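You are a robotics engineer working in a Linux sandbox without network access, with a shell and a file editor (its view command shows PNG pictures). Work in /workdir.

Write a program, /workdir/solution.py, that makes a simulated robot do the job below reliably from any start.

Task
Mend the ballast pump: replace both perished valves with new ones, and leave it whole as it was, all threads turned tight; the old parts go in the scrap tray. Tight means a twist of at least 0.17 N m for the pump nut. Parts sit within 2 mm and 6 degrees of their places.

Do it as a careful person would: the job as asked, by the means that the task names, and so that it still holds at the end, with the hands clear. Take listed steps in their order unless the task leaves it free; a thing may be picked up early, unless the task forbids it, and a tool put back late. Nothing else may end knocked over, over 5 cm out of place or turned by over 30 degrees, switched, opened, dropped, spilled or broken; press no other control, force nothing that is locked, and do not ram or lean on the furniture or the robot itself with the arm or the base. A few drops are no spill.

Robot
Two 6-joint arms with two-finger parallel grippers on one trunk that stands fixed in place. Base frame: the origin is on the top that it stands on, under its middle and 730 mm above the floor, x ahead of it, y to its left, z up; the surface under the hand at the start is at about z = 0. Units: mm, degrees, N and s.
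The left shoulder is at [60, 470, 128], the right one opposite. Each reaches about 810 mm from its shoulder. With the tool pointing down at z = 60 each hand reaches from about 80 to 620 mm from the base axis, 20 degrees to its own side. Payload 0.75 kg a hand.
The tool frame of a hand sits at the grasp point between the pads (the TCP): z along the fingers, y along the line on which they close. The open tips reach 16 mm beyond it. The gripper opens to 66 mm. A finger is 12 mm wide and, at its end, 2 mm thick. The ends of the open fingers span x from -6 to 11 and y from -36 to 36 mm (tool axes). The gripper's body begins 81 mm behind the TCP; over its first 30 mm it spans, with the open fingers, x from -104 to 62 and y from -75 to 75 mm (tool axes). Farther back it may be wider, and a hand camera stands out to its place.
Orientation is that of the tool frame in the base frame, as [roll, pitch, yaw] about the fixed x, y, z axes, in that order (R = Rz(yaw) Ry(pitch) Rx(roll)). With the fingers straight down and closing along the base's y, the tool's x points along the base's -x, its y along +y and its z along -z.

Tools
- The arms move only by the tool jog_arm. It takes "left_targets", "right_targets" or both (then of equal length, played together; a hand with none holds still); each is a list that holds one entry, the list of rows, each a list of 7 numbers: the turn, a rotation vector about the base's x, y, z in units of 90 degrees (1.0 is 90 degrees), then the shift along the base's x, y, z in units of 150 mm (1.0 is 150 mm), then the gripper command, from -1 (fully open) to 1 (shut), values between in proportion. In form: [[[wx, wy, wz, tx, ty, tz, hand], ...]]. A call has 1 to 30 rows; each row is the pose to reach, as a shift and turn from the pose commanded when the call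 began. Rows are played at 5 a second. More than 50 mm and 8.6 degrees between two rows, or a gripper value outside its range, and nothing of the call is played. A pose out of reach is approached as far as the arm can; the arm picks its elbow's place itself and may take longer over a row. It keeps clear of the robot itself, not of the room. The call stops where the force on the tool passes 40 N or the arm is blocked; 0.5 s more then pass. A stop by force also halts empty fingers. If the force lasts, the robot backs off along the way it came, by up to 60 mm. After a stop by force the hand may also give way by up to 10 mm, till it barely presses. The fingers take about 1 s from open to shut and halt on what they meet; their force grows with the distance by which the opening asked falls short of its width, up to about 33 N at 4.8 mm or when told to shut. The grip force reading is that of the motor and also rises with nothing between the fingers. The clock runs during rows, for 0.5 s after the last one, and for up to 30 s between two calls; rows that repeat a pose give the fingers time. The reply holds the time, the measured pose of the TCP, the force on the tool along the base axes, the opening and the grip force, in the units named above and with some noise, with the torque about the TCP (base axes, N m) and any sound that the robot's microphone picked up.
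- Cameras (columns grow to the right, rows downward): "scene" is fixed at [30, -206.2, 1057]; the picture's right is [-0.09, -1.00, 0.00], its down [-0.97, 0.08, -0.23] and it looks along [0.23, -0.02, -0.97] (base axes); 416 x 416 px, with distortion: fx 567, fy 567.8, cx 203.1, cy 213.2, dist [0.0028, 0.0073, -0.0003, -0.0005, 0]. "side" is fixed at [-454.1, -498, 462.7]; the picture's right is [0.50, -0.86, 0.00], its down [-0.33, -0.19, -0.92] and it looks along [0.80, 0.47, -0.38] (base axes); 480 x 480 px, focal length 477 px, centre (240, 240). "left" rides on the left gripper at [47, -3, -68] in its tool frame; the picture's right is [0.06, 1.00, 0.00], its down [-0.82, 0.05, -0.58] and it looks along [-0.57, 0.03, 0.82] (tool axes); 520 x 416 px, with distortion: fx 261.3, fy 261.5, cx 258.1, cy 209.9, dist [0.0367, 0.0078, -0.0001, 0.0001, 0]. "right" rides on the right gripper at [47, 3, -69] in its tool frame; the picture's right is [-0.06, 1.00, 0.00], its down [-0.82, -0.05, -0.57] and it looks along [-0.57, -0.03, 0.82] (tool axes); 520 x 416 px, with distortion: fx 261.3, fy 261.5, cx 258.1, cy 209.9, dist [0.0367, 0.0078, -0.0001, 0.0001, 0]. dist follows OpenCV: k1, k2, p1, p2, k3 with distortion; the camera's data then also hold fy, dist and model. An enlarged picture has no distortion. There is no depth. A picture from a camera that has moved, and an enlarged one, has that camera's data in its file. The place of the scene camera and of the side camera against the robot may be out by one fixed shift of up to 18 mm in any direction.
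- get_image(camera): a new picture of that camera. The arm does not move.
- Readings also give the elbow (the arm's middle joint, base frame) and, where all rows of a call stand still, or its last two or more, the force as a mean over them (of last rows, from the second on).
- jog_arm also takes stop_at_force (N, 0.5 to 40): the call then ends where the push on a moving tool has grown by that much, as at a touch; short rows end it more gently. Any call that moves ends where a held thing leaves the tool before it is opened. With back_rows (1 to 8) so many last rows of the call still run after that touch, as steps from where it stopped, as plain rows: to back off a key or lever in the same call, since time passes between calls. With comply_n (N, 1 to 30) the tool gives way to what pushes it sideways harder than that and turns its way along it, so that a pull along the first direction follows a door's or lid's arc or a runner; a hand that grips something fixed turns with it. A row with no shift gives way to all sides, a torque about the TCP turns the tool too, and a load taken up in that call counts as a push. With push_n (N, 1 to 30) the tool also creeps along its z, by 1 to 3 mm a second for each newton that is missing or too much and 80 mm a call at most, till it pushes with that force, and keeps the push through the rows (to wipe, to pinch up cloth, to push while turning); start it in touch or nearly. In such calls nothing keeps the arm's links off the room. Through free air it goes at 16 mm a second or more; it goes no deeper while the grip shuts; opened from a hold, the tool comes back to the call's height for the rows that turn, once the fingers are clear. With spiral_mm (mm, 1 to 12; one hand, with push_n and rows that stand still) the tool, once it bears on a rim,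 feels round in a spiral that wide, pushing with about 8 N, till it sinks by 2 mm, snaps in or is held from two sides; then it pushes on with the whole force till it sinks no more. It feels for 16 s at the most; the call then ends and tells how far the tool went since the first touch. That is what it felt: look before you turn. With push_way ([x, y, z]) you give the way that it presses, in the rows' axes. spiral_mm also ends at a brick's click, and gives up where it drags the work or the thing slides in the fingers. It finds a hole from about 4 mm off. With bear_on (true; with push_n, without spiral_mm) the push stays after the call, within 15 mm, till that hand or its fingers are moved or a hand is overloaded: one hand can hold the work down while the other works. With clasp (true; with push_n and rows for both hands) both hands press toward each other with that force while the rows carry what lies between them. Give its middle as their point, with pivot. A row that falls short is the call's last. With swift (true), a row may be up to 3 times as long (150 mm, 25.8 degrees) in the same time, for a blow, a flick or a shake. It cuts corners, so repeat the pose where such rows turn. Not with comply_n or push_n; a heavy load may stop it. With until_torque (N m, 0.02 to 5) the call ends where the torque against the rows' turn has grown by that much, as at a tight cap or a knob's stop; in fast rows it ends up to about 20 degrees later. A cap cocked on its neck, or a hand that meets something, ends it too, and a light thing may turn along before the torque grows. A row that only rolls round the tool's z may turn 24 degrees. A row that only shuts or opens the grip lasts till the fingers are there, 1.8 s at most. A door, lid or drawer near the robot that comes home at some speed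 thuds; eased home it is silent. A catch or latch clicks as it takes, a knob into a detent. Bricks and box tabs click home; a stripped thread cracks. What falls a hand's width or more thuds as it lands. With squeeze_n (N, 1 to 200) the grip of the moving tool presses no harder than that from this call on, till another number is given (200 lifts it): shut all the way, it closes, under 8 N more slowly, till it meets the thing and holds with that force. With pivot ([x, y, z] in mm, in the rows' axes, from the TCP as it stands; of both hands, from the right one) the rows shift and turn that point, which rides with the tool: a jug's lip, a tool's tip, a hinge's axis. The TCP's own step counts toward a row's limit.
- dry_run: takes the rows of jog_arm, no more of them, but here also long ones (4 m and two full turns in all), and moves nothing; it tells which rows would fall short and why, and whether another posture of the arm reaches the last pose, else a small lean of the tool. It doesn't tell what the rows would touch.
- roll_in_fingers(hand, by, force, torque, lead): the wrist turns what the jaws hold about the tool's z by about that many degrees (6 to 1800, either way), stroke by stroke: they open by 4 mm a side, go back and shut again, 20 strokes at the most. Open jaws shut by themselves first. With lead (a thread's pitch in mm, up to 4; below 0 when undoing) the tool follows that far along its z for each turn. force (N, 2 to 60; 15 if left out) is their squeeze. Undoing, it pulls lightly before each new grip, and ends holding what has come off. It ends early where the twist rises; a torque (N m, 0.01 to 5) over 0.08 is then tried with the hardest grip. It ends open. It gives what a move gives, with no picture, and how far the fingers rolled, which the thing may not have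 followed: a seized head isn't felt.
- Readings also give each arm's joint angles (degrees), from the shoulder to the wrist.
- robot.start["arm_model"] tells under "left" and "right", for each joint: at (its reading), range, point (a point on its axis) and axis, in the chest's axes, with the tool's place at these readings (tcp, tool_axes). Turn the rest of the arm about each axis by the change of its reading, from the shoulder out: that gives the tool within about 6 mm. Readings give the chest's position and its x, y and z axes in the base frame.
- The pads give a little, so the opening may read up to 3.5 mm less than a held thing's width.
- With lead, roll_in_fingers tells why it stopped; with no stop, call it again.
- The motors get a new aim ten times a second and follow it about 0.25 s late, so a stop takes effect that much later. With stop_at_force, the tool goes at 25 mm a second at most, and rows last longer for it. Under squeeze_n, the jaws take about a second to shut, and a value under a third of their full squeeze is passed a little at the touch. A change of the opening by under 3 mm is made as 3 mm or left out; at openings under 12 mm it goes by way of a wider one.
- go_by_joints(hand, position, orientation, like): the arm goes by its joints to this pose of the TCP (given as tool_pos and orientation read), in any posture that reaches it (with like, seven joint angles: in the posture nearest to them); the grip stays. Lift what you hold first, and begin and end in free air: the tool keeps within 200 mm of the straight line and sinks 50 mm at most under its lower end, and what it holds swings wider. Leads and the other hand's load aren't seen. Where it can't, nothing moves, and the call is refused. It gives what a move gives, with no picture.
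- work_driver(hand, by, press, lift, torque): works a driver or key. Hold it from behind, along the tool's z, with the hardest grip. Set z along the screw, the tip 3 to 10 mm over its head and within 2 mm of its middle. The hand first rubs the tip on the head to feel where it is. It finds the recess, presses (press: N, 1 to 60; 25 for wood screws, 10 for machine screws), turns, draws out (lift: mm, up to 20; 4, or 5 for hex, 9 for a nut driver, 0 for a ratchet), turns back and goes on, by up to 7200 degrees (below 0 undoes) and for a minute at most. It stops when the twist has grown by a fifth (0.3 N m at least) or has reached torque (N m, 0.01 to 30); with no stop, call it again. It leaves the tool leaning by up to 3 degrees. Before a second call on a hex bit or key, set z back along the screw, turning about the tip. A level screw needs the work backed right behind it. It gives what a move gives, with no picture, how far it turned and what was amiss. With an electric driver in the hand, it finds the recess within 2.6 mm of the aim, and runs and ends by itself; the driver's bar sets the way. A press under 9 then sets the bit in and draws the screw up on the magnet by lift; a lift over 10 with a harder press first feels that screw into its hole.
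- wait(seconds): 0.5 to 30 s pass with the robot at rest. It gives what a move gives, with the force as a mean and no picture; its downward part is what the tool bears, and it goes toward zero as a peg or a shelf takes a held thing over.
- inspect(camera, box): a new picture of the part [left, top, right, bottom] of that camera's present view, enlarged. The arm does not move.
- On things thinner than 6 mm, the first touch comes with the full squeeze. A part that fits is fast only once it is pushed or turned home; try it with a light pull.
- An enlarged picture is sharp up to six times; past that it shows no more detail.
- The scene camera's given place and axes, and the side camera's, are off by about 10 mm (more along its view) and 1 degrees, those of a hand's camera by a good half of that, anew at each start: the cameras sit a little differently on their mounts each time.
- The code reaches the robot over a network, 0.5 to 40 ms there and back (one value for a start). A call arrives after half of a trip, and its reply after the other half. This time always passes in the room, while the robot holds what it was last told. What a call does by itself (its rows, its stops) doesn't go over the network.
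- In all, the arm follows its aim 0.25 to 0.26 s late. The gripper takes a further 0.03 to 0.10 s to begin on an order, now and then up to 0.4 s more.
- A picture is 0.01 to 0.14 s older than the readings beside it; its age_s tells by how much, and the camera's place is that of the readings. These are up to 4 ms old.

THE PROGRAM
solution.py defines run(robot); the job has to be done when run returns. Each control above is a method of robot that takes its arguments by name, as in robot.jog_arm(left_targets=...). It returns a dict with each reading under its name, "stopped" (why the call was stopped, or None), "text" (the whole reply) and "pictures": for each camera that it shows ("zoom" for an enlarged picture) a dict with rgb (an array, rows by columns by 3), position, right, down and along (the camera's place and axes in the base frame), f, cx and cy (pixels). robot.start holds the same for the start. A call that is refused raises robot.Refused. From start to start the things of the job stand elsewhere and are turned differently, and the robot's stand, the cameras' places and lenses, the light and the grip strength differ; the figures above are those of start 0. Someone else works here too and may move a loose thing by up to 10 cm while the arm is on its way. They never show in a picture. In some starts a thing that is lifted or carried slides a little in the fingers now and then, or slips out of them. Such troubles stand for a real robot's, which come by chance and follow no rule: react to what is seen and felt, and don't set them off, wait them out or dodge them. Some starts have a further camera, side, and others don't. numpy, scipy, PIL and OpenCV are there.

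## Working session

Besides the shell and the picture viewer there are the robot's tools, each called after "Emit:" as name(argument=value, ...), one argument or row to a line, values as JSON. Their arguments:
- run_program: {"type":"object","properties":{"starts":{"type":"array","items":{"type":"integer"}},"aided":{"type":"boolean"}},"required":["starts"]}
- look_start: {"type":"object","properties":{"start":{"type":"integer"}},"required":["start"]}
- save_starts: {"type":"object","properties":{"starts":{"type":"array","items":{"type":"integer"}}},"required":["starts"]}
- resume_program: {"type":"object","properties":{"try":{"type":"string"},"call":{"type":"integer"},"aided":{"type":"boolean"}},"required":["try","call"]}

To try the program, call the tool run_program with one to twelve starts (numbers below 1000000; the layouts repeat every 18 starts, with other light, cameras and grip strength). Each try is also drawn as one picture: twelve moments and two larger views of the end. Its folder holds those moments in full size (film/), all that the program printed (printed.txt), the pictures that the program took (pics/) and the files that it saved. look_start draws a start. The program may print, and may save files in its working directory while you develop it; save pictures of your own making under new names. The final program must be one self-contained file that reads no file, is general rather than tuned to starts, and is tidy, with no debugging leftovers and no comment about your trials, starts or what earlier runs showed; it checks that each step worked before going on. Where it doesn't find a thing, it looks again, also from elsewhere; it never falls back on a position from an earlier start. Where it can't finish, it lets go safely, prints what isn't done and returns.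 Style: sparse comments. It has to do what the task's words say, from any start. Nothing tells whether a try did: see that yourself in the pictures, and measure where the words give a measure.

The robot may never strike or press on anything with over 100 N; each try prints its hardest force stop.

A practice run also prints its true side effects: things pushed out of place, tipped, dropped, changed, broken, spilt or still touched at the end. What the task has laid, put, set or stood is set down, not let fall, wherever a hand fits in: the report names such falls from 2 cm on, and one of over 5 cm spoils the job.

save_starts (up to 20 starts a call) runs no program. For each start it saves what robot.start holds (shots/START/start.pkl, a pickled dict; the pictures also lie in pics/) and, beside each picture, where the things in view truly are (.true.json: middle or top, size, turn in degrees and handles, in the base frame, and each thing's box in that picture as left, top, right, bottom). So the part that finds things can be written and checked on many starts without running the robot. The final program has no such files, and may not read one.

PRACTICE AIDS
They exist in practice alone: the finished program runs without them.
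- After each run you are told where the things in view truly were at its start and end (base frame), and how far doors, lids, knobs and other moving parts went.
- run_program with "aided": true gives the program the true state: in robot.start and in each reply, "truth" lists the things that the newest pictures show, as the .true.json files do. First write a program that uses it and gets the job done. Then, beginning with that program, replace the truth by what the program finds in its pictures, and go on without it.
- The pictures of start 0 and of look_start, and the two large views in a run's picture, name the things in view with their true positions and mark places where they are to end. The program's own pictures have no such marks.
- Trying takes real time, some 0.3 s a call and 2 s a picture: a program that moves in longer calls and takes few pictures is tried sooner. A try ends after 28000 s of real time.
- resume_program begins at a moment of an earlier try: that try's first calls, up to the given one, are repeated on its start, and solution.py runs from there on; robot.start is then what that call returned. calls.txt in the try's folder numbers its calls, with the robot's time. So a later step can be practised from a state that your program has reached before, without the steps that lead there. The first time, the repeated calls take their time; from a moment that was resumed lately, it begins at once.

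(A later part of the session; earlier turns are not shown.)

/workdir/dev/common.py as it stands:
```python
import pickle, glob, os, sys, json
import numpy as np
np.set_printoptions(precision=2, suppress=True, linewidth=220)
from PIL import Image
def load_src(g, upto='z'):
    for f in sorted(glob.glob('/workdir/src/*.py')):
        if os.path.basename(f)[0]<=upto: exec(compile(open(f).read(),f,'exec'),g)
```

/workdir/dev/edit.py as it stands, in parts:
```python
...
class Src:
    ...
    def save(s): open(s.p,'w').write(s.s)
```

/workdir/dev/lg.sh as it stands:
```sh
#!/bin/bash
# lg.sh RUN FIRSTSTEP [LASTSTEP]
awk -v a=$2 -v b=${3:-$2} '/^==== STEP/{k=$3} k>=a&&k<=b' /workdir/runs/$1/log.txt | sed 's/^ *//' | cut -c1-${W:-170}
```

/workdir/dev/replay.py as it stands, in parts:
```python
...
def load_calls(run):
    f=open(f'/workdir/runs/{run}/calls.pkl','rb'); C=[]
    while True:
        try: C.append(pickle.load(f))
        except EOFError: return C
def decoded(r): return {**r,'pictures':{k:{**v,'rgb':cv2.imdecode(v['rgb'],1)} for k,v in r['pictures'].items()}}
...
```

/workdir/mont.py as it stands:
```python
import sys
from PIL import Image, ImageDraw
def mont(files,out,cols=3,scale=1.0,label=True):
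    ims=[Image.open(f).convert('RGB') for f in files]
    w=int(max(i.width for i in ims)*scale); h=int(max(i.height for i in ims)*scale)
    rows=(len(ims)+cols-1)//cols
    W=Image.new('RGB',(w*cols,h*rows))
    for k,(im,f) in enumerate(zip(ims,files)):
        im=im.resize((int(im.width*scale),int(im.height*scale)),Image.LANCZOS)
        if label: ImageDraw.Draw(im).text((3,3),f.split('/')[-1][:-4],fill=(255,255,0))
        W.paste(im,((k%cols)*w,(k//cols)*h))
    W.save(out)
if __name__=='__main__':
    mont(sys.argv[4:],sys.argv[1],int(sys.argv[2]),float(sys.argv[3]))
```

Emit:
run_program(
  starts=[1,2,3,5,6,7,8,10,11,12,13,15],
  aided=true,
)

```text
start 1: the program ran to its end; ended at 1224 s after 799 calls; force stops 0; side effects: none; picture: runs/017_start1/film.png
truly, at the start (base frame, mm): new valve middle [330.0, -65.0, 12.0], turned 74.0 degrees; new valve middle [228.0, -6.0, 12.0], turned 23.0 degrees; valve plate middle [220.0, -100.0, 52.0], turned -90.0 degrees; pump head middle [211.0, -100.0, 70.0], turned -90.0 degrees; clamp bar middle [220.0, -100.0, 86.0], turned -90.0 degrees; pump nut middle [220.0, -55.0, 96.0], turned -90.0 degrees; pump nut middle [220.0, -145.0, 96.0], turned -90.0 degrees; scrap tray top [234.0, -320.0, 4.0], turned 149.0 degrees; leaflet middle [539.0, 320.0, 133.0], turned -90.0 degrees; large gear middle [240.0, 446.0, 38.0], turned -90.0 degrees; leaflet middle [552.0, -261.0, 133.0], turned -93.0 degrees; large gear middle [240.0, 524.0, 38.0], turned -90.0 degrees; gear holder middle [240.0, 485.0, 10.0], turned -90.0 degrees; bar rest middle [360.0, 310.0, 7.0], turned -90.0 degrees; bearing bar middle [360.0, 290.0, 17.0], turned -90.0 degrees; scrap tray middle [234.0, -320.0, 11.0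], turned -31.0 degrees
truly, at the end (base frame, mm): new valve middle [220.0, -117.0, 50.0], turned 90.0 degrees; new valve middle [220.0, -83.0, 50.0], turned 89.0 degrees; valve plate middle [220.0, -100.0, 52.0], turned -90.0 degrees; pump head middle [211.0, -100.0, 70.0], turned -90.0 degrees; clamp bar middle [220.0, -100.0, 85.0], turned -90.0 degrees; pump nut middle [220.0, -55.0, 96.0], turned 58.0 degrees; pump nut middle [220.0, -145.0, 96.0], turned 63.0 degrees; gearbox nut middle [207.0, 95.0, 7.0], turned -90.0 degrees; drive joint middle [275.0, 95.0, 15.0], turned -90.0 degrees; gearbox nut middle [145.0, 95.0, 7.0], turned -90.0 degrees; drive joint middle [330.0, 95.0, 15.0], turned -90.0 degrees; leaflet middle [539.0, 320.0, 133.0], turned -90.0 degrees; large gear middle [240.0, 446.0, 38.0], turned -90.0 degrees; large gear middle [240.0, 524.0, 38.0], turned -90.0 degrees; bronze bush middle [135.0, 185.0, 8.0], turned -90.0 degrees; gear holder middle [240.0, 485.0, 10.0], turned -90.0 degrees
END ok

start 2: the program ran to its end; ended at 1331 s after 897 calls; force stops 1, the hardest at 40 N; side effects: none; picture: runs/017_start2/film.png
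truly, at the start (base frame, mm): new valve middle [312.0, -7.0, 12.0], turned -90.0 degrees; new valve middle [298.0, 33.0, 12.0], turned -105.0 degrees; valve plate middle [320.0, -100.0, 52.0], turned -90.0 degrees; pump head middle [312.0, -100.0, 70.0], turned -90.0 degrees; clamp bar middle [320.0, -100.0, 86.0], turned -90.0 degrees; pump nut middle [320.0, -55.0, 96.0], turned -90.0 degrees; pump nut middle [320.0, -145.0, 96.0], turned -90.0 degrees; scrap tray top [284.0, -240.0, 4.0], turned -20.0 degrees; large gear middle [340.0, 446.0, 38.0], turned -90.0 degrees; large gear middle [340.0, 524.0, 38.0], turned -90.0 degrees; gear holder middle [340.0, 485.0, 10.0], turned -90.0 degrees; leaflet middle [555.0, -276.0, 133.0], turned -80.0 degrees; scrap tray middle [284.0, -240.0, 11.0], turned 160.0 degrees; bar rest middle [460.0, 310.0, 7.0], turned -90.0 degrees; bearing bar middle [460.0, 290.0, 17.0], turned -90.0 degrees; bronze bush middle [235.0, 350.0, 8.0], turned -90.0 degrees
truly, at the end (base frame, mm): new valve middle [320.0, -83.0, 50.0], turned -89.0 degrees; new valve middle [320.0, -117.0, 50.0], turned -89.0 degrees; valve plate middle [320.0, -100.0, 52.0], turned -90.0 degrees; pump head middle [311.0, -100.0, 70.0], turned -90.0 degrees; clamp bar middle [319.0, -100.0, 85.0], turned -90.0 degrees; pump nut middle [320.0, -55.0, 96.0], turned -88.0 degrees; pump nut middle [320.0, -145.0, 96.0], turned 26.0 degrees; scrap tray top [284.0, -240.0, 4.0], turned -21.0 degrees; gearbox nut middle [307.0, 95.0, 7.0], turned -90.0 degrees; drive joint middle [375.0, 95.0, 15.0], turned -90.0 degrees; gearbox nut middle [245.0, 95.0, 7.0], turned -90.0 degrees; drive joint middle [430.0, 95.0, 15.0], turned -90.0 degrees; scrap tray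 middle [284.0, -240.0, 11.0], turned 159.0 degrees; large gear middle [340.0, 446.0, 38.0], turned -90.0 degrees; large gear middle [340.0, 524.0, 38.0], turned -90.0 degrees; gear holder middle [340.0, 485.0, 10.0], turned -90.0 degrees
Mishap: the fingers missed the nut
END ok

start 3: the program ran to its end; ended at 1471 s after 1022 calls; force stops 0; side effects: none; picture: runs/017_start3/film.png
truly, at the start (base frame, mm): new valve middle [314.0, 11.0, 12.0], turned 38.0 degrees; new valve middle [20.0, -153.0, 12.0], turned 155.0 degrees; valve plate middle [220.0, -100.0, 52.0], turned -90.0 degrees; pump head middle [212.0, -100.0, 70.0], turned -90.0 degrees; clamp bar middle [220.0, -100.0, 86.0], turned -90.0 degrees; pump nut middle [220.0, -55.0, 96.0], turned -90.0 degrees; pump nut middle [220.0, -145.0, 96.0], turned -90.0 degrees; scrap tray top [286.0, -325.0, 4.0], turned 106.0 degrees; scrap tray middle [286.0, -325.0, 11.0], turned -74.0 degrees; leaflet middle [539.0, 320.0, 133.0], turned -90.0 degrees; large gear middle [240.0, 446.0, 38.0], turned -90.0 degrees; large gear middle [240.0, 524.0, 38.0], turned -90.0 degrees; gear holder middle [240.0, 485.0, 10.0], turned -90.0 degrees; bearing bar middle [360.0, 290.0, 17.0], turned -90.0 degrees; bar rest middle [360.0, 310.0, 7.0], turned -90.0 degrees; beacon mast middle [272.0, -607.0, 31.0], turned -90.0 degrees
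truly, at the end (base frame, mm): new valve middle [220.0, -117.0, 50.0], turned 91.0 degrees; new valve middle [220.0, -83.0, 50.0], turned -90.0 degrees; valve plate middle [220.0, -99.0, 52.0], turned -90.0 degrees; pump head middle [211.0, -99.0, 70.0], turned -90.0 degrees; clamp bar middle [220.0, -100.0, 85.0], turned -90.0 degrees; pump nut middle [220.0, -55.0, 96.0], turned 60.0 degrees; pump nut middle [220.0, -145.0, 96.0], turned 66.0 degrees; perished valve middle [292.0, -342.0, 16.0], turned -61.0 degrees; perished valve middle [281.0, -305.0, 16.0], turned -61.0 degrees; scrap tray top [286.0, -325.0, 4.0], turned 106.0 degrees; gearbox nut middle [207.0, 95.0, 7.0], turned -90.0 degrees; drive joint middle [275.0, 95.0, 15.0], turned -90.0 degrees; gearbox nut middle [145.0, 95.0, 7.0], turned -90.0 degrees; drive joint middle [330.0, 95.0, 15.0], turned -90.0 degrees; leaflet middle [492.0, -128.0, 133.0], turned -99.0 degrees; bronze bush middle [135.0, 185.0, 8.0], turned -90.0 degrees
END ok

start 5: the program ran to its end; ended at 1396 s after 944 calls; force stops 0; side effects: none; picture: runs/017_start5/film.png
truly, at the start (base frame, mm): new valve middle [252.0, 28.0, 12.0], turned 114.0 degrees; new valve middle [184.0, -264.0, 12.0], turned 17.0 degrees; valve plate middle [220.0, -100.0, 52.0], turned -90.0 degrees; pump head middle [212.0, -100.0, 70.0], turned -90.0 degrees; clamp bar middle [220.0, -100.0, 86.0], turned -90.0 degrees; pump nut middle [220.0, -55.0, 96.0], turned -90.0 degrees; pump nut middle [220.0, -145.0, 96.0], turned -90.0 degrees; scrap tray top [300.0, -314.0, 4.0], turned -142.0 degrees; leaflet middle [539.0, 320.0, 133.0], turned -90.0 degrees; scrap tray middle [300.0, -314.0, 11.0], turned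 38.0 degrees; large gear middle [240.0, 446.0, 38.0], turned -90.0 degrees; large gear middle [240.0, 524.0, 38.0], turned -90.0 degrees; leaflet middle [492.0, -213.0, 133.0], turned -88.0 degrees; gear holder middle [240.0, 485.0, 10.0], turned -90.0 degrees; bearing bar middle [360.0, 290.0, 17.0], turned -90.0 degrees; bar rest middle [360.0, 310.0, 7.0], turned -90.0 degrees
truly, at the end (base frame, mm): new valve middle [220.0, -117.0, 50.0], turned 90.0 degrees; new valve middle [220.0, -83.0, 50.0], turned 88.0 degrees; valve plate middle [220.0, -100.0, 52.0], turned -90.0 degrees; pump head middle [212.0, -99.0, 70.0], turned -90.0 degrees; clamp bar middle [220.0, -99.0, 85.0], turned -90.0 degrees; pump nut middle [220.0, -55.0, 96.0], turned -42.0 degrees; pump nut middle [220.0, -145.0, 96.0], turned 18.0 degrees; perished valve middle [284.0, -325.0, 16.0], turned -150.0 degrees; perished valve middle [316.0, -301.0, 16.0], turned -150.0 degrees; scrap tray top [300.0, -313.0, 4.0], turned -142.0 degrees; gearbox nut middle [207.0, 95.0, 7.0], turned -90.0 degrees; drive joint middle [275.0, 95.0, 15.0], turned -90.0 degrees; gearbox nut middle [145.0, 95.0, 7.0], turned -90.0 degrees; drive joint middle [330.0, 95.0, 15.0], turned -90.0 degrees; bronze bush middle [135.0, 185.0, 8.0], turned -90.0 degrees; leaflet middle [539.0, 320.0, 133.0], turned -90.0 degrees
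END ok

start 6: the program ran to its end; ended at 1361 s after 921 calls; force stops 0; side effects: none; picture: runs/017_start6/film.png
truly, at the start (base frame, mm): new valve middle [234.0, 8.0, 12.0], turned -130.0 degrees; new valve middle [171.0, -154.0, 12.0], turned -55.0 degrees; valve plate middle [270.0, -100.0, 52.0], turned -90.0 degrees; pump head middle [261.0, -100.0, 70.0], turned -90.0 degrees; clamp bar middle [270.0, -100.0, 86.0], turned -90.0 degrees; pump nut middle [270.0, -55.0, 96.0], turned -90.0 degrees; pump nut middle [270.0, -145.0, 96.0], turned -90.0 degrees; scrap tray top [215.0, -248.0, 4.0], turned 112.0 degrees; large gear middle [290.0, 446.0, 38.0], turned -90.0 degrees; large gear middle [290.0, 524.0, 38.0], turned -90.0 degrees; gear holder middle [290.0, 485.0, 10.0], turned -90.0 degrees; leaflet middle [574.0, -219.0, 133.0], turned -100.0 degrees; leaflet middle [589.0, 320.0, 133.0], turned -90.0 degrees; bar rest middle [410.0, 310.0, 7.0], turned -90.0 degrees; bearing bar middle [410.0, 290.0, 17.0], turned -90.0 degrees; scrap tray middle [215.0, -248.0, 11.0], turned -68.0 degrees
truly, at the end (base frame, mm): new valve middle [270.0, -117.0, 50.0], turned -88.0 degrees; new valve middle [270.0, -83.0, 50.0], turned -90.0 degrees; valve plate middle [270.0, -100.0, 52.0], turned -90.0 degrees; pump head middle [261.0, -100.0, 70.0], turned -90.0 degrees; clamp bar middle [270.0, -101.0, 85.0], turned -90.0 degrees; pump nut middle [270.0, -55.0, 96.0], turned 68.0 degrees; pump nut middle [270.0, -145.0, 96.0], turned 55.0 degrees; perished valve middle [208.0, -228.0, 16.0], turned -59.0 degrees; scrap tray top [215.0, -248.0, 4.0], turned 112.0 degrees; gearbox nut middle [257.0, 95.0, 7.0], turned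 -90.0 degrees; drive joint middle [325.0, 95.0, 15.0], turned -90.0 degrees; gearbox nut middle [195.0, 95.0, 7.0], turned -90.0 degrees; drive joint middle [380.0, 95.0, 15.0], turned -90.0 degrees; scrap tray middle [215.0, -248.0, 11.0], turned -68.0 degrees; large gear middle [290.0, 446.0, 38.0], turned -90.0 degrees; large gear middle [290.0, 524.0, 38.0], turned -90.0 degrees
END ok

start 7: the program ran to its end; ended at 1330 s after 877 calls; force stops 0; side effects: none; picture: runs/017_start7/film.png
truly, at the start (base frame, mm): new valve middle [240.0, -121.0, 12.0], turned 96.0 degrees; new valve middle [215.0, -300.0, 12.0], turned 86.0 degrees; valve plate middle [320.0, -100.0, 52.0], turned -90.0 degrees; pump head middle [312.0, -100.0, 70.0], turned -90.0 degrees; clamp bar middle [320.0, -100.0, 86.0], turned -90.0 degrees; pump nut middle [320.0, -55.0, 96.0], turned -90.0 degrees; pump nut middle [320.0, -145.0, 96.0], turned -90.0 degrees; scrap tray top [403.0, -303.0, 4.0], turned 110.0 degrees; large gear middle [340.0, 446.0, 38.0], turned -90.0 degrees; large gear middle [340.0, 524.0, 38.0], turned -90.0 degrees; gear holder middle [340.0, 485.0, 10.0], turned -90.0 degrees; scrap tray middle [403.0, -303.0, 11.0], turned -70.0 degrees; bronze bush middle [235.0, 350.0, 8.0], turned -90.0 degrees; beacon mast middle [372.0, -607.0, 31.0], turned -90.0 degrees; bronze bush middle [235.0, 295.0, 8.0], turned -90.0 degrees; snorkel mast middle [372.0, -645.0, 34.0], turned -90.0 degrees
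truly, at the end (base frame, mm): new valve middle [320.0, -83.0, 50.0], turned 89.0 degrees; new valve middle [320.0, -117.0, 50.0], turned 90.0 degrees; valve plate middle [320.0, -100.0, 52.0], turned -90.0 degrees; pump head middle [311.0, -99.0, 70.0], turned -90.0 degrees; clamp bar middle [320.0, -99.0, 85.0], turned -90.0 degrees; pump nut middle [320.0, -55.0, 96.0], turned 105.0 degrees; pump nut middle [320.0, -145.0, 96.0], turned 50.0 degrees; scrap tray top [403.0, -303.0, 4.0], turned 110.0 degrees; gearbox nut middle [307.0, 95.0, 7.0], turned -90.0 degrees; drive joint middle [375.0, 95.0, 15.0], turned -90.0 degrees; gearbox nut middle [245.0, 95.0, 7.0], turned -90.0 degrees; drive joint middle [430.0, 95.0, 15.0], turned -90.0 degrees; bronze bush middle [235.0, 185.0, 8.0], turned -90.0 degrees; large gear middle [340.0, 446.0, 38.0], turned -90.0 degrees; large gear middle [340.0, 524.0, 38.0], turned -90.0 degrees; scrap tray middle [403.0, -303.0, 11.0], turned -70.0 degrees
END ok

start 8: the program ran to its end; ended at 1346 s after 911 calls; force stops 0; side effects: none; picture: runs/017_start8/film.png
truly, at the start (base frame, mm): new valve middle [144.0, -72.0, 12.0], turned 166.0 degrees; new valve middle [102.0, -138.0, 12.0], turned 94.0 degrees; valve plate middle [220.0, -100.0, 52.0], turned -90.0 degrees; pump head middle [212.0, -100.0, 70.0], turned -90.0 degrees; clamp bar middle [220.0, -100.0, 86.0], turned -90.0 degrees; pump nut middle [220.0, -55.0, 96.0], turned -90.0 degrees; pump nut middle [220.0, -145.0, 96.0], turned -90.0 degrees; scrap tray top [275.0, -347.0, 4.0], turned 165.0 degrees; large gear middle [240.0, 446.0, 38.0], turned -90.0 degrees; large gear middle [240.0, 524.0, 38.0], turned -90.0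 degrees; gear holder middle [240.0, 485.0, 10.0], turned -90.0 degrees; scrap tray middle [275.0, -347.0, 11.0], turned -15.0 degrees; bearing bar middle [360.0, 290.0, 17.0], turned -90.0 degrees; bar rest middle [360.0, 310.0, 7.0], turned -90.0 degrees; leaflet middle [539.0, 320.0, 133.0], turned -90.0 degrees; leaflet middle [479.0, -251.0, 133.0], turned -85.0 degrees
truly, at the end (base frame, mm): new valve middle [220.0, -83.0, 50.0], turned -90.0 degrees; new valve middle [220.0, -117.0, 50.0], turned 90.0 degrees; valve plate middle [220.0, -100.0, 52.0], turned -91.0 degrees; pump head middle [211.0, -100.0, 70.0], turned -90.0 degrees; clamp bar middle [220.0, -100.0, 85.0], turned -90.0 degrees; pump nut middle [220.0, -55.0, 96.0], turned 31.0 degrees; pump nut middle [220.0, -145.0, 96.0], turned 15.0 degrees; gearbox nut middle [207.0, 95.0, 7.0], turned -90.0 degrees; drive joint middle [275.0, 95.0, 15.0], turned -90.0 degrees; gearbox nut middle [145.0, 95.0, 7.0], turned -90.0 degrees; large gear middle [240.0, 446.0, 38.0], turned -90.0 degrees; large gear middle [240.0, 524.0, 38.0], turned -90.0 degrees; gear holder middle [240.0, 485.0, 10.0], turned -90.0 degrees; scrap tray middle [275.0, -347.0, 11.0], turned -15.0 degrees; leaflet middle [482.0, -250.0, 133.0], turned -86.0 degrees; bearing bar middle [360.0, 290.0, 17.0], turned -90.0 degrees
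END ok

start 10: the program ran to its end; ended at 1419 s after 933 calls; force stops 0; side effects: none; picture: runs/017_start10/film.png
truly, at the start (base frame, mm): new valve middle [111.0, -211.0, 12.0], turned 58.0 degrees; new valve middle [376.0, 23.0, 12.0], turned -164.0 degrees; valve plate middle [320.0, -100.0, 52.0], turned -90.0 degrees; pump head middle [311.0, -100.0, 70.0], turned -90.0 degrees; clamp bar middle [320.0, -100.0, 86.0], turned -90.0 degrees; pump nut middle [320.0, -55.0, 96.0], turned -90.0 degrees; pump nut middle [320.0, -145.0, 96.0], turned -90.0 degrees; scrap tray top [324.0, -249.0, 4.0], turned 176.0 degrees; large gear middle [340.0, 446.0, 38.0], turned -90.0 degrees; large gear middle [340.0, 524.0, 38.0], turned -90.0 degrees; gear holder middle [340.0, 485.0, 10.0], turned -90.0 degrees; scrap tray middle [324.0, -249.0, 11.0], turned -4.0 degrees; leaflet middle [519.0, -206.0, 133.0], turned -93.0 degrees; bar rest middle [460.0, 310.0, 7.0], turned -90.0 degrees; bearing bar middle [460.0, 290.0, 17.0], turned -90.0 degrees; beacon mast middle [372.0, -607.0, 31.0], turned -90.0 degrees
truly, at the end (base frame, mm): new valve middle [320.0, -83.0, 50.0], turned -91.0 degrees; valve plate middle [319.0, -100.0, 52.0], turned -90.0 degrees; pump head middle [311.0, -99.0, 70.0], turned -90.0 degrees; clamp bar middle [320.0, -100.0, 85.0], turned -90.0 degrees; pump nut middle [320.0, -55.0, 96.0], turned -142.0 degrees; pump nut middle [320.0, -145.0, 96.0], turned -17.0 degrees; perished valve middle [342.0, -249.0, 16.0], turned -179.0 degrees; perished valve middle [303.0, -248.0, 16.0], turned -179.0 degrees; scrap tray top [324.0, -249.0, 4.0], turned 176.0 degrees; gearbox nut middle [307.0, 95.0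, 7.0], turned -90.0 degrees; drive joint middle [375.0, 95.0, 15.0], turned -90.0 degrees; gearbox nut middle [245.0, 95.0, 7.0], turned -90.0 degrees; drive joint middle [430.0, 95.0, 15.0], turned -90.0 degrees; large gear middle [340.0, 446.0, 38.0], turned -90.0 degrees; scrap tray middle [324.0, -249.0, 11.0], turned -4.0 degrees; large gear middle [340.0, 524.0, 38.0], turned -90.0 degrees
END ok

start 11: the program ran to its end; ended at 850 s after 581 calls; force stops 0; side effects: none; picture: runs/017_start11/film.png
truly, at the start (base frame, mm): new valve middle [131.0, -236.0, 12.0], turned 31.0 degrees; new valve middle [-10.0, -136.0, 12.0], turned -104.0 degrees; valve plate middle [220.0, -100.0, 52.0], turned -90.0 degrees; pump head middle [212.0, -100.0, 70.0], turned -90.0 degrees; clamp bar middle [220.0, -100.0, 86.0], turned -90.0 degrees; pump nut middle [220.0, -55.0, 96.0], turned -90.0 degrees; pump nut middle [220.0, -145.0, 96.0], turned -90.0 degrees; scrap tray top [238.0, -293.0, 4.0], turned 97.0 degrees; large gear middle [240.0, 446.0, 38.0], turned -90.0 degrees; large gear middle [240.0, 524.0, 38.0], turned -90.0 degrees; gear holder middle [240.0, 485.0, 10.0], turned -90.0 degrees; scrap tray middle [238.0, -293.0, 11.0], turned -83.0 degrees; leaflet middle [477.0, -181.0, 133.0], turned -87.0 degrees; bearing bar middle [360.0, 290.0, 17.0], turned -90.0 degrees; bar rest middle [360.0, 310.0, 7.0], turned -90.0 degrees; leaflet middle [539.0, 320.0, 133.0], turned -90.0 degrees
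truly, at the end (base frame, mm): new valve middle [220.0, -83.0, 50.0], turned 90.0 degrees; new valve middle [220.0, -117.0, 50.0], turned -90.0 degrees; valve plate middle [58.0, -1.0, 7.0], turned -153.0 degrees; pump head middle [65.0, -167.0, 11.0], turned -120.0 degrees; clamp bar middle [311.0, 8.0, 5.0], turned -60.0 degrees; pump nut middle [335.0, -99.0, 7.0], turned 35.0 degrees; pump nut middle [311.0, -209.0, 7.0], turned 95.0 degrees; perished valve middle [237.0, -273.0, 16.0], turned -90.0 degrees; leaflet middle [477.0, -181.0, 133.0], turned -87.0 degrees; drive joint middle [330.0, 95.0, 15.0], turned -90.0 degrees; large gear middle [240.0, 446.0, 38.0], turned -90.0 degrees; large gear middle [240.0, 524.0, 38.0], turned -90.0 degrees; drive joint middle [275.0, 95.0, 15.0], turned -90.0 degrees; gear holder middle [240.0, 485.0, 10.0], turned -90.0 degrees; gearbox nut middle [207.0, 95.0, 7.0], turned -90.0 degrees; bearing bar middle [360.0, 290.0, 17.0], turned -90.0 degrees
Mishap: the hand finds no room at the valve plate
Mishap: the valve plate is not found
Mishap: the valve plate is not found
Mishap: the valve plate is not found
Mishap: the valve plate is not found
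Mishap: the valve plate is not found
END step 10 Trouble: it went wrong too often

start 12: the program ran to its end; ended at 1308 s after 855 calls; force stops 0; side effects: none; picture: runs/017_start12/film.png
truly, at the start (base frame, mm): new valve middle [190.0, -140.0, 12.0], turned -37.0 degrees; new valve middle [216.0, -46.0, 12.0], turned -177.0 degrees; valve plate middle [320.0, -100.0, 52.0], turned -90.0 degrees; pump head middle [311.0, -100.0, 70.0], turned -90.0 degrees; clamp bar middle [320.0, -100.0, 86.0], turned -90.0 degrees; pump nut middle [320.0, -55.0, 96.0], turned -90.0 degrees; pump nut middle [320.0, -145.0, 96.0], turned -90.0 degrees; scrap tray top [351.0, -317.0, 4.0], turned 67.0 degrees; large gear middle [340.0, 446.0, 38.0], turned -90.0 degrees; large gear middle [340.0, 524.0, 38.0], turned -90.0 degrees; gear holder middle [340.0, 485.0, 10.0], turned -90.0 degrees; scrap tray middle [351.0, -317.0, 11.0], turned -113.0 degrees; bar rest middle [460.0, 310.0, 7.0], turned -90.0 degrees; bearing bar middle [460.0, 290.0, 17.0], turned -90.0 degrees; bronze bush middle [235.0, 350.0, 8.0], turned -90.0 degrees; leaflet middle [639.0, 320.0, 133.0], turned -90.0 degrees
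truly, at the end (base frame, mm): new valve middle [320.0, -117.0, 50.0], turned 90.0 degrees; new valve middle [320.0, -83.0, 50.0], turned -91.0 degrees; valve plate middle [320.0, -100.0, 52.0], turned -90.0 degrees; pump head middle [311.0, -101.0, 70.0], turned -90.0 degrees; clamp bar middle [320.0, -101.0, 85.0], turned -90.0 degrees; pump nut middle [320.0, -55.0, 96.0], turned 55.0 degrees; pump nut middle [320.0, -145.0, 96.0], turned 76.0 degrees; scrap tray top [352.0, -317.0, 4.0], turned 67.0 degrees; gearbox nut middle [307.0, 95.0, 7.0], turned -90.0 degrees; drive joint middle [375.0, 95.0, 15.0], turned -90.0 degrees; gearbox nut middle [245.0, 95.0, 7.0], turned -90.0 degrees; drive joint middle [430.0, 95.0, 15.0], turned -90.0 degrees; large gear middle [340.0, 446.0, 38.0], turned -90.0 degrees; large gear middle [340.0, 524.0, 38.0], turned -90.0 degrees; gear holder middle [340.0, 485.0, 10.0], turned -90.0 degrees; bronze bush middle [235.0, 185.0, 8.0], turned -90.0 degrees
END ok

start 13: the program ran to its end; ended at 1361 s after 878 calls; force stops 0; side effects: none; picture: runs/017_start13/film.png
truly, at the start (base frame, mm): new valve middle [217.0, -302.0, 12.0], turned -103.0 degrees; new valve middle [200.0, -173.0, 12.0], turned 131.0 degrees; valve plate middle [320.0, -100.0, 52.0], turned -90.0 degrees; pump head middle [312.0, -100.0, 70.0], turned -90.0 degrees; clamp bar middle [320.0, -100.0, 86.0], turned -90.0 degrees; pump nut middle [320.0, -55.0, 96.0], turned -90.0 degrees; pump nut middle [320.0, -145.0, 96.0], turned -90.0 degrees; scrap tray top [299.0, -272.0, 4.0], turned 73.0 degrees; large gear middle [340.0, 446.0, 38.0], turned -90.0 degrees; large gear middle [340.0, 524.0, 38.0], turned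 -90.0 degrees; gear holder middle [340.0, 485.0, 10.0], turned -90.0 degrees; scrap tray middle [299.0, -272.0, 11.0], turned -107.0 degrees; bar rest middle [460.0, 310.0, 7.0], turned -90.0 degrees; bearing bar middle [460.0, 290.0, 17.0], turned -90.0 degrees; bronze bush middle [235.0, 350.0, 8.0], turned -90.0 degrees; leaflet middle [639.0, 320.0, 133.0], turned -90.0 degrees
truly, at the end (base frame, mm): new valve middle [320.0, -83.0, 50.0], turned -90.0 degrees; new valve middle [320.0, -117.0, 50.0], turned 89.0 degrees; valve plate middle [320.0, -99.0, 52.0], turned -90.0 degrees; pump head middle [312.0, -99.0, 70.0], turned -90.0 degrees; clamp bar middle [319.0, -100.0, 85.0], turned -90.0 degrees; pump nut middle [320.0, -55.0, 96.0], turned 60.0 degrees; pump nut middle [320.0, -145.0, 96.0], turned 83.0 degrees; perished valve middle [305.0, -249.0, 16.0], turned 90.0 degrees; perished valve middle [293.0, -290.0, 16.0], turned -91.0 degrees; scrap tray top [299.0, -272.0, 4.0], turned 73.0 degrees; gearbox nut middle [307.0, 95.0, 7.0], turned -90.0 degrees; drive joint middle [375.0, 95.0, 15.0], turned -90.0 degrees; gearbox nut middle [245.0, 95.0, 7.0], turned -90.0 degrees; drive joint middle [430.0, 95.0, 15.0], turned -90.0 degrees; large gear middle [340.0, 446.0, 38.0], turned -90.0 degrees; large gear middle [340.0, 524.0, 38.0], turned -90.0 degrees
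Mishap: the arm was stopped: stopped in row 5 (right hand): the held thing left the tool; the commanded pose is now the measured one
END ok

start 15: the program ran to its end; ended at 1222 s after 794 calls; force stops 0; side effects: none; picture: runs/017_start15/film.png
truly, at the start (base frame, mm): new valve middle [166.0, -310.0, 12.0], turned 33.0 degrees; new valve middle [155.0, -146.0, 12.0], turned -2.0 degrees; valve plate middle [320.0, -150.0, 52.0], turned -90.0 degrees; pump head middle [312.0, -150.0, 70.0], turned -90.0 degrees; clamp bar middle [320.0, -150.0, 86.0], turned -90.0 degrees; pump nut middle [320.0, -105.0, 96.0], turned -90.0 degrees; pump nut middle [320.0, -195.0, 96.0], turned -90.0 degrees; scrap tray top [311.0, -301.0, 4.0], turned -17.0 degrees; large gear middle [340.0, 474.0, 38.0], turned -90.0 degrees; large gear middle [340.0, 396.0, 38.0], turned -90.0 degrees; gear holder middle [340.0, 435.0, 10.0], turned -90.0 degrees; scrap tray middle [311.0, -301.0, 11.0], turned 163.0 degrees; bar rest middle [460.0, 260.0, 7.0], turned -90.0 degrees; bearing bar middle [460.0, 240.0, 17.0], turned -90.0 degrees; bronze bush middle [235.0, 300.0, 8.0], turned -90.0 degrees; leaflet middle [639.0, 270.0, 133.0], turned -90.0 degrees
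truly, at the end (base frame, mm): new valve middle [320.0, -133.0, 50.0], turned 91.0 degrees; new valve middle [320.0, -167.0, 50.0], turned 90.0 degrees; valve plate middle [320.0, -149.0, 52.0], turned -90.0 degrees; pump head middle [311.0, -149.0, 70.0], turned -90.0 degrees; clamp bar middle [319.0, -149.0, 85.0], turned -90.0 degrees; pump nut middle [320.0, -105.0, 96.0], turned 48.0 degrees; pump nut middle [320.0, -195.0, 96.0], turned 132.0 degrees; scrap tray top [311.0, -301.0, 4.0], turned -17.0 degrees; gearbox nut middle [307.0, 45.0, 7.0], turned -90.0 degrees; drive joint middle [375.0, 45.0, 15.0], turned -90.0 degrees; gearbox nut middle [245.0, 45.0, 7.0], turned -90.0 degrees; drive joint middle [430.0, 45.0, 15.0], turned -90.0 degrees; scrap tray middle [311.0, -301.0, 11.0], turned 163.0 degrees; large gear middle [340.0, 474.0, 38.0], turned -90.0 degrees; large gear middle [340.0, 396.0, 38.0], turned -90.0 degrees; leaflet middle [563.0, -182.0, 133.0], turned -86.0 degrees
END ok
```

```bash
cd /workdir && python3 dev/stats.py 017 | cut -c1-190
```

```text
017_start1 END ok | tries 8:1 9:1 10:1 11:1 12:1 13:1 14:1 0.33/23 0.35/28 | bills 4 Fz 17.7
      [2] SLID nut #168 [-0.4 -0.1 -2.6 0.0 0.6 0.0] [-0.1 -0.1 -2.6]
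017_start10 END ok | tries 8:2 9:1 10:1 11:2 12:1 13:1 14:1 0.33/24 0.34/33 | bills 6 Fz 19.1
017_start11 END step 10 Trouble: it went wrong too often | tries 8:1 9:1 10:0 | bills 5 Fz 13.8
      [6] moved scrap tray bench [238.7 -293.3 0.0] t[0.0 0.0] y-83
      [10] moved valve plate bench [57.9 -1.9 0.0] t[0.0 0.0] y-62.5
      [10] the hand finds no room at the valve plate
      [10] the valve plate is not found
      [10] the valve plate is not found
      [10] the valve plate is not found
      [10] the valve plate is not found
      [10] the valve plate is not found
017_start12 END ok | tries 8:1 9:1 10:1 11:1 12:1 13:1 14:1 0.33/24 0.33/26 | bills 7 Fz 19.5
      [11] moved pump head bench [203.2 -302.9 0.0] t[0.0 0.0] y29.8
017_start13 END ok | tries 8:1 9:1 10:1 11:1 12:0 12:1 13:1 14:1 0.32/32 0.32/23 | bills 6 Fz 15.1
      [11] SLID pump head #545 [0.0 0.1 4.2 0.0 0.2 0.1] [0.1 0.1 4.2]
      [12] #581 l; the commanded pose is now the measured one
      [12] the arm was stopped: stopped in row 5 (right hand): the held thing left the tool; the commanded pose is now the measured one
017_start15 END ok | tries 8:1 9:1 10:1 11:1 12:1 13:1 14:1 0.32/16 0.33/17 | bills 6 Fz 16.7
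      [10] moved valve plate bench [128.5 -165.1 0.0] t[0.0 0.0] y80
017_start2 END ok | tries 8:1 9:1 10:1 11:1 12:1 13:1 14:1 0.33/14 0.32/20 | bills 4 Fz 16.8
      [2] #129 ); the commanded pose is now the measured one
      [2] the fingers missed the nut
      [8] !! right hand out of reach, approached as far as the arm can: row 10 (row 10: the arm is s
      [10] moved valve plate bench [71.5 -211.9 0.0] t[0.0 0.0] y-35
      [13] !! right hand out of reach, approached as far as the arm can: row 12 (row 12: the arm is s
017_start3 END ok | tries 8:5 9:12 10:1 11:1 12:1 13:1 14:1 0.34/20 0.32/25 | bills 5 Fz 18.5
017_start5 END ok | tries 8:2 9:2 10:1 11:1 12:1 13:1 14:1 0.33/13 0.38/32 | bills 6 Fz 17.4
      [14] moved nut bench [359.0 -228.3 0.0] t[0.0 0.0] y72.2 False
017_start6 END ok | tries 8:2 9:3 10:2 11:1 12:1 13:1 14:1 0.34/22 0.34/19 | bills 5 Fz 19.2
      [6] moved scrap tray bench [223.5 -251.1 0.0] t[0.0 0.0] y-69
      [12] moved clamp bar bench [393.8 -299.6 0.0] t[0.0 0.0] y2.0 
017_start7 END ok | tries 8:1 9:1 10:1 11:1 12:1 13:1 14:1 0.33/26 0.33/22 | bills 5 Fz 15.6
017_start8 END ok | tries 8:3 9:1 10:1 11:1 12:1 13:1 14:1 0.33/16 0.34/20 | bills 6 Fz 19.6
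      [3] SLID clamp bar #225 [-0.8 -0.0 2.9 0.0 -0.0 0.2] [-0.8 0.0 2.9]
      [4] SLID pump head #266 [0.1 0.0 3.9 -0.0 -0.6 0.1] [-0.1 0.0 4.0]
      [7] moved scrap tray bench [265.7 -341.9 0.0] t[0.0 0.0] y-14
```

```bash
cd /workdir && echo "-- 2"; grep -n -B9 -A3 "stopped in.*force" runs/017_start2/log.txt | sed 's/  */ /g' | cut -c1-200; echo "-- 11"; dev/lg.sh 017_start11 5 | grep -E "locate|spot" | cut -c1-150; dev/lg.sh 017_start11 10 | head -30 | cut -c1-150
```

```text
-- 2
232- > close_on nut
233- #124 212.3s [0.1 45.0 105.9] t[-0.2 -0.3] y83.4 j6 159.8/159.8 F [2.7 2.7 10.3] T -0.02 w 23.2 33.1 
234- = close_on nut pump [0.0 45.0 90.0] t[0.0 0.0] y0.0 cpu 0.0 
235- #125 216.1s [0.5 44.8 106.5] t[-0.1 0.4] y42.9 j6 -159.8/-160.0 F [-2.4 -5.7 1.6] T -0.04 w 23.2 32.9 
236- = stroke nut pump [0.0 45.0 90.9] t[0.0 0.0] y0.0 cpu 0.0 [([320.0, -55.0, 97.0], -130.0, 0), ([431.0, -19.0, 7.0], 75.0, 0)]
237- > stroke nut
238- #126 217.4s [-0.3 44.4 105.7] t[-0.3 0.1] y43.2 j6 -160.1/-160.0 F [-4.2 -5.7 1.0] T -0.02 w 35.2 0.0 
239- #127 221.1s [28.5 19.7 104.5] t[1.8 -3.0] y83.6 j6 157.1/160.1 F [9.0 -25.0 11.4] T 0.69 w 33.5 0.1 
240- #128 222.4s [28.7 19.5 104.9] t[1.9 -3.1] y83.0 j6 157.7/159.5 F [9.3 -20.1 -5.0] T 0.49 w 33.8 0.0 
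241: #129 223.6s [30.2 20.1 107.8] t[1.4 -2.2] y81.0 j6 159.1/161.4 F [1.9 0.2 1.5] T -0.03 w 35.2 0.0 stopped in row 4 (right hand): the force on the tool passed its limit at 40 N (the readings are f
242- > close_on nut
243- #130 225.1s [29.7 19.7 107.9] t[1.3 -2.4] y81.0 j6 159.1/159.2 F [-3.4 -5.2 -0.7] T 0.03 w 0.0 24.0 
244- TROUBLE in close_on the fingers missed the nut
-- 11
> choose_spot valve plate
= choose_spot valve plate pump [0.0 0.0 45.0] t[0.0 0.0] y0.0  cpu 0.3 
> locate valve plate
= locate valve plate bench [132.0 20.3 -1.3] t[0.0 0.0] y-60.0 True cpu 0.3 [([132.0, 20.0, 7.0], -150.0, 0)]
==== STEP 10 at call 475: put back the valve plate
> put_back valve plate
> mount valve plate
> take valve plate
> reach_for valve plate
> best_grasp valve plate
= best_grasp valve plate bench [132.0 20.3 -1.3] t[0.0 0.0] y-60.0  cpu 0.0 
#476 727.3s [0.0 21.2 155.4] t[0.1 -0.1] y-90.3 j6 -23.8/-23.9 F [-0.4 -0.5 -3.8] T 0.03 w 57.6 0.0  
#477 730.0s [-86.3 124.0 154.9] t[-0.1 -0.1] y-149.9 j6 49.4/49.5 F [-1.8 -11.5 -2.7] T -0.02 w 57.6 0.1  
#478 731.9s [-85.7 120.2 94.4] t[-0.1 -0.2] y-150.1 j6 49.5/49.5 F [-0.3 1.7 2.8] T -0.01 w 57.6 0.0  
> locate valve plate
fit #479 green share 0.75 n 118 d [0.2 0.5 -1.0 -0.3 0.0 -0.1] at [132.5 20.4 -1.0] t[0.3 0.1] y-60.1
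= locate valve plate bench [132.5 20.4 -1.0] t[0.0 0.0] y-60.1 True cpu 0.2 [([132.0, 20.0, 7.0], -150.0, 0)]
#480 733.4s [-85.5 122.7 46.2] t[-0.0 0.2] y-150.1 j6 49.5/49.5 F [0.3 2.6 2.6] T 0.02 w 57.6 0.1  
#481 734.5s [-84.5 122.1 47.2] t[0.1 -0.1] y-150.1 j6 49.5/49.4 F [0.0 3.6 -3.4] T -0.03 w 57.6 0.1  
> locate valve plate
fit #482 green share 0.02 n 3 d [-0.9 0.6 0.0 -0.0 -0.0 -0.4] at [132.6 21.5 0.0] t[0.0 0.0] y-60.6
> spot_in valve plate
fit #482 green share 0.24 n 23 d [-3.1 0.1 -0.8 -0.0 -0.0 -2.7] at [79.8 9.8 -0.8] t[0.0 0.1] y-62.8
= spot_in valve plate bench [132.5 20.4 -1.0] t[0.0 0.0] y-60.1 False cpu 0.1 [([58.0, -1.0, 7.0], -153.0, 0)]
#483 738.9s [-83.5 121.2 254.7] t[0.2 0.1] y-150.3 j6 49.5/49.3 F [-2.9 -13.8 -7.1] T -0.01 w 57.6 0.0  
> spot_in valve plate
fit #484 green share 0.66 n 25 d [-0.7 -4.8 -0.1 -0.0 -0.0 -2.4] at [57.9 -1.9 -0.1] t[0.0 0.0] y-62.5
= spot_in valve plate bench [57.9 -1.9 0.0] t[0.0 0.0] y-62.5 True cpu 0.2 [([58.0, -1.0, 7.0], -153.0, 0)]
= locate valve plate bench [57.9 -1.9 0.0] t[0.0 0.0] y-62.5 False cpu 0.4 [([58.0, -1.0, 7.0], -153.0, 0)]
> best_grasp valve plate
TROUBLE in best_grasp the hand finds no room at the valve plate
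TROUBLE in reach_for the hand finds no room at the valve plate
TROUBLE in take the hand finds no room at the valve plate
TROUBLE in mount the hand finds no room at the valve plate
```

```bash
cd /workdir && sed -n '215,233p' runs/017_start2/log.txt | grep -E "#" | sed 's/  */ /g' | cut -c1-140; grep -B2 -A1 "!! right" runs/017_start2/log.txt | sed 's/  */ /g' | cut -c1-220; cat > /tmp/t.py <<'EOF'
import sys; sys.path.insert(0,'/workdir/dev')
from replay import *
C=load_calls('017_start8'); last=None
for k,c in enumerate(C):
    for t in c[2].get('truth') or []:
        if t['name']=='leaflet' and t['centre'][1]<0:
            v=(t['centre'],t['yaw'],t['tilt'],t['size'])
            if v!=last: print(k,v); last=v
C=load_calls('017_start11')
n=0
for k in (484,len(C)-1,len(C)-2,486,489,492):
    for p in decoded(C[k][2])['pictures'].values(): Image.fromarray(p['rgb']).save(f'/tmp/p{n}.png'); n+=1
print(n)
EOF
rm -f /tmp/p?.png; python3 /tmp/t.py; python3 mont.py /tmp/m.png 3 1 /tmp/p?.png
```

```text
 #115 201.4s [0.7 44.5 153.2] t[-0.2 0.3] y-119.9 j6 2.7/2.8 F [-5.7 -10.2 -3.1] T 0.01 w 35.5 0.2 
 #116 202.7s [0.2 44.5 138.6] t[-0.0 0.1] y-119.9 j6 2.9/3.3 F [1.9 0.5 2.4] T 0.01 w 35.5 0.0 
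 fit #117 wood share 0.79 n 189 d [0.0 0.1 -0.3 -0.0 -0.1 -0.2] at [308.5 -96.1 -0.3] t[-0.1 0.0] y0.1
 #118 205.1s [-2.0 44.3 135.3] t[-0.2 -1.0] y83.2 j6 160.4/160.4 F [-3.7 -6.3 -1.3] T 0.03 w 35.5 0.0 
 #119 206.2s [-0.4 46.5 131.6] t[0.2 -0.2] y83.1 j6 160.4/160.3 F [3.9 7.1 2.0] T -0.03 w 35.5 0.0 
 #120 207.3s [-0.6 45.3 125.7] t[0.0 -0.2] y83.1 j6 160.3/159.9 F [4.3 7.0 1.5] T -0.08 w 35.5 0.1 
 #121 208.6s [0.0 45.1 118.4] t[-0.2 -0.1] y83.5 j6 159.7/159.7 F [0.7 1.5 4.0] T 0.02 w 35.5 0.0 
 #122 209.7s [-0.1 45.6 115.0] t[-0.0 0.1] y83.5 j6 159.8/159.8 F [5.3 7.0 2.1] T 0.04 w 35.5 0.1 
 #123 211.0s [-0.4 45.4 107.3] t[-0.3 -0.3] y83.5 j6 159.8/159.8 F [1.6 1.4 3.3] T 0.02 w 35.5 0.0 
 #124 212.3s [0.1 45.0 105.9] t[-0.2 -0.3] y83.4 j6 159.8/159.8 F [2.7 2.7 10.3] T -0.02 w 23.2 33.1 
 = best_grasp new valve bench [285.1 37.1 0.0] t[0.0 0.0] y-8.1 cpu 0.2 
 #394 621.5s [-13.0 -146.1 155.7] t[0.0 -0.1] y179.0 j6 49.1/50.0 F [0.7 1.1 -4.0] T 0.04 w 26.5 0.1 
 !! right hand out of reach, approached as far as the arm can: row 10 (row 10: the arm is stretched; short by 3.0 mm and 1.0 degrees)
 #395 624.2s [-21.5 138.2 150.3] t[-0.1 -1.4] y-114.4 j6 4.4/3.9 F [-2.5 -6.6 -0.2] T -0.06 w 26.5 0.1 
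--
 #668 953.3s [110.0 77.4 17.9] t[-1.2 -1.0] y-108.6 j6 -15.9/-16.6 F [6.2 8.1 -1.8] T -0.03 w 23.2 33.3 
 = take nut hand [-1.7 0.0 16.2] t[0.0 0.0] y75.0 cpu 0.7 
 !! right hand out of reach, approached as far as the arm can: row 12 (row 12: the arm is stretched; short by 6.0 mm and 0.0 degrees)
 #669 956.2s [99.7 63.1 145.9] t[-1.2 -1.2] y-108.4 j6 -16.4/-16.7 F [-6.8 -6.7 -2.5] T -0.04 w 23.2 33.0 
0 ([479.0, -251.0, 133.0], -85.0, 0, [420.0, 193.0, 265.0])
100 ([480.0, -250.0, 133.0], -85.0, 0, [420.0, 193.0, 265.0])
102 ([481.0, -250.0, 133.0], -85.0, 0, [420.0, 193.0, 265.0])
103 ([481.0, -250.0, 133.0], -86.0, 0, [420.0, 193.0, 265.0])
105 ([482.0, -250.0, 133.0], -86.0, 0, [420.0, 193.0, 265.0])
4
```

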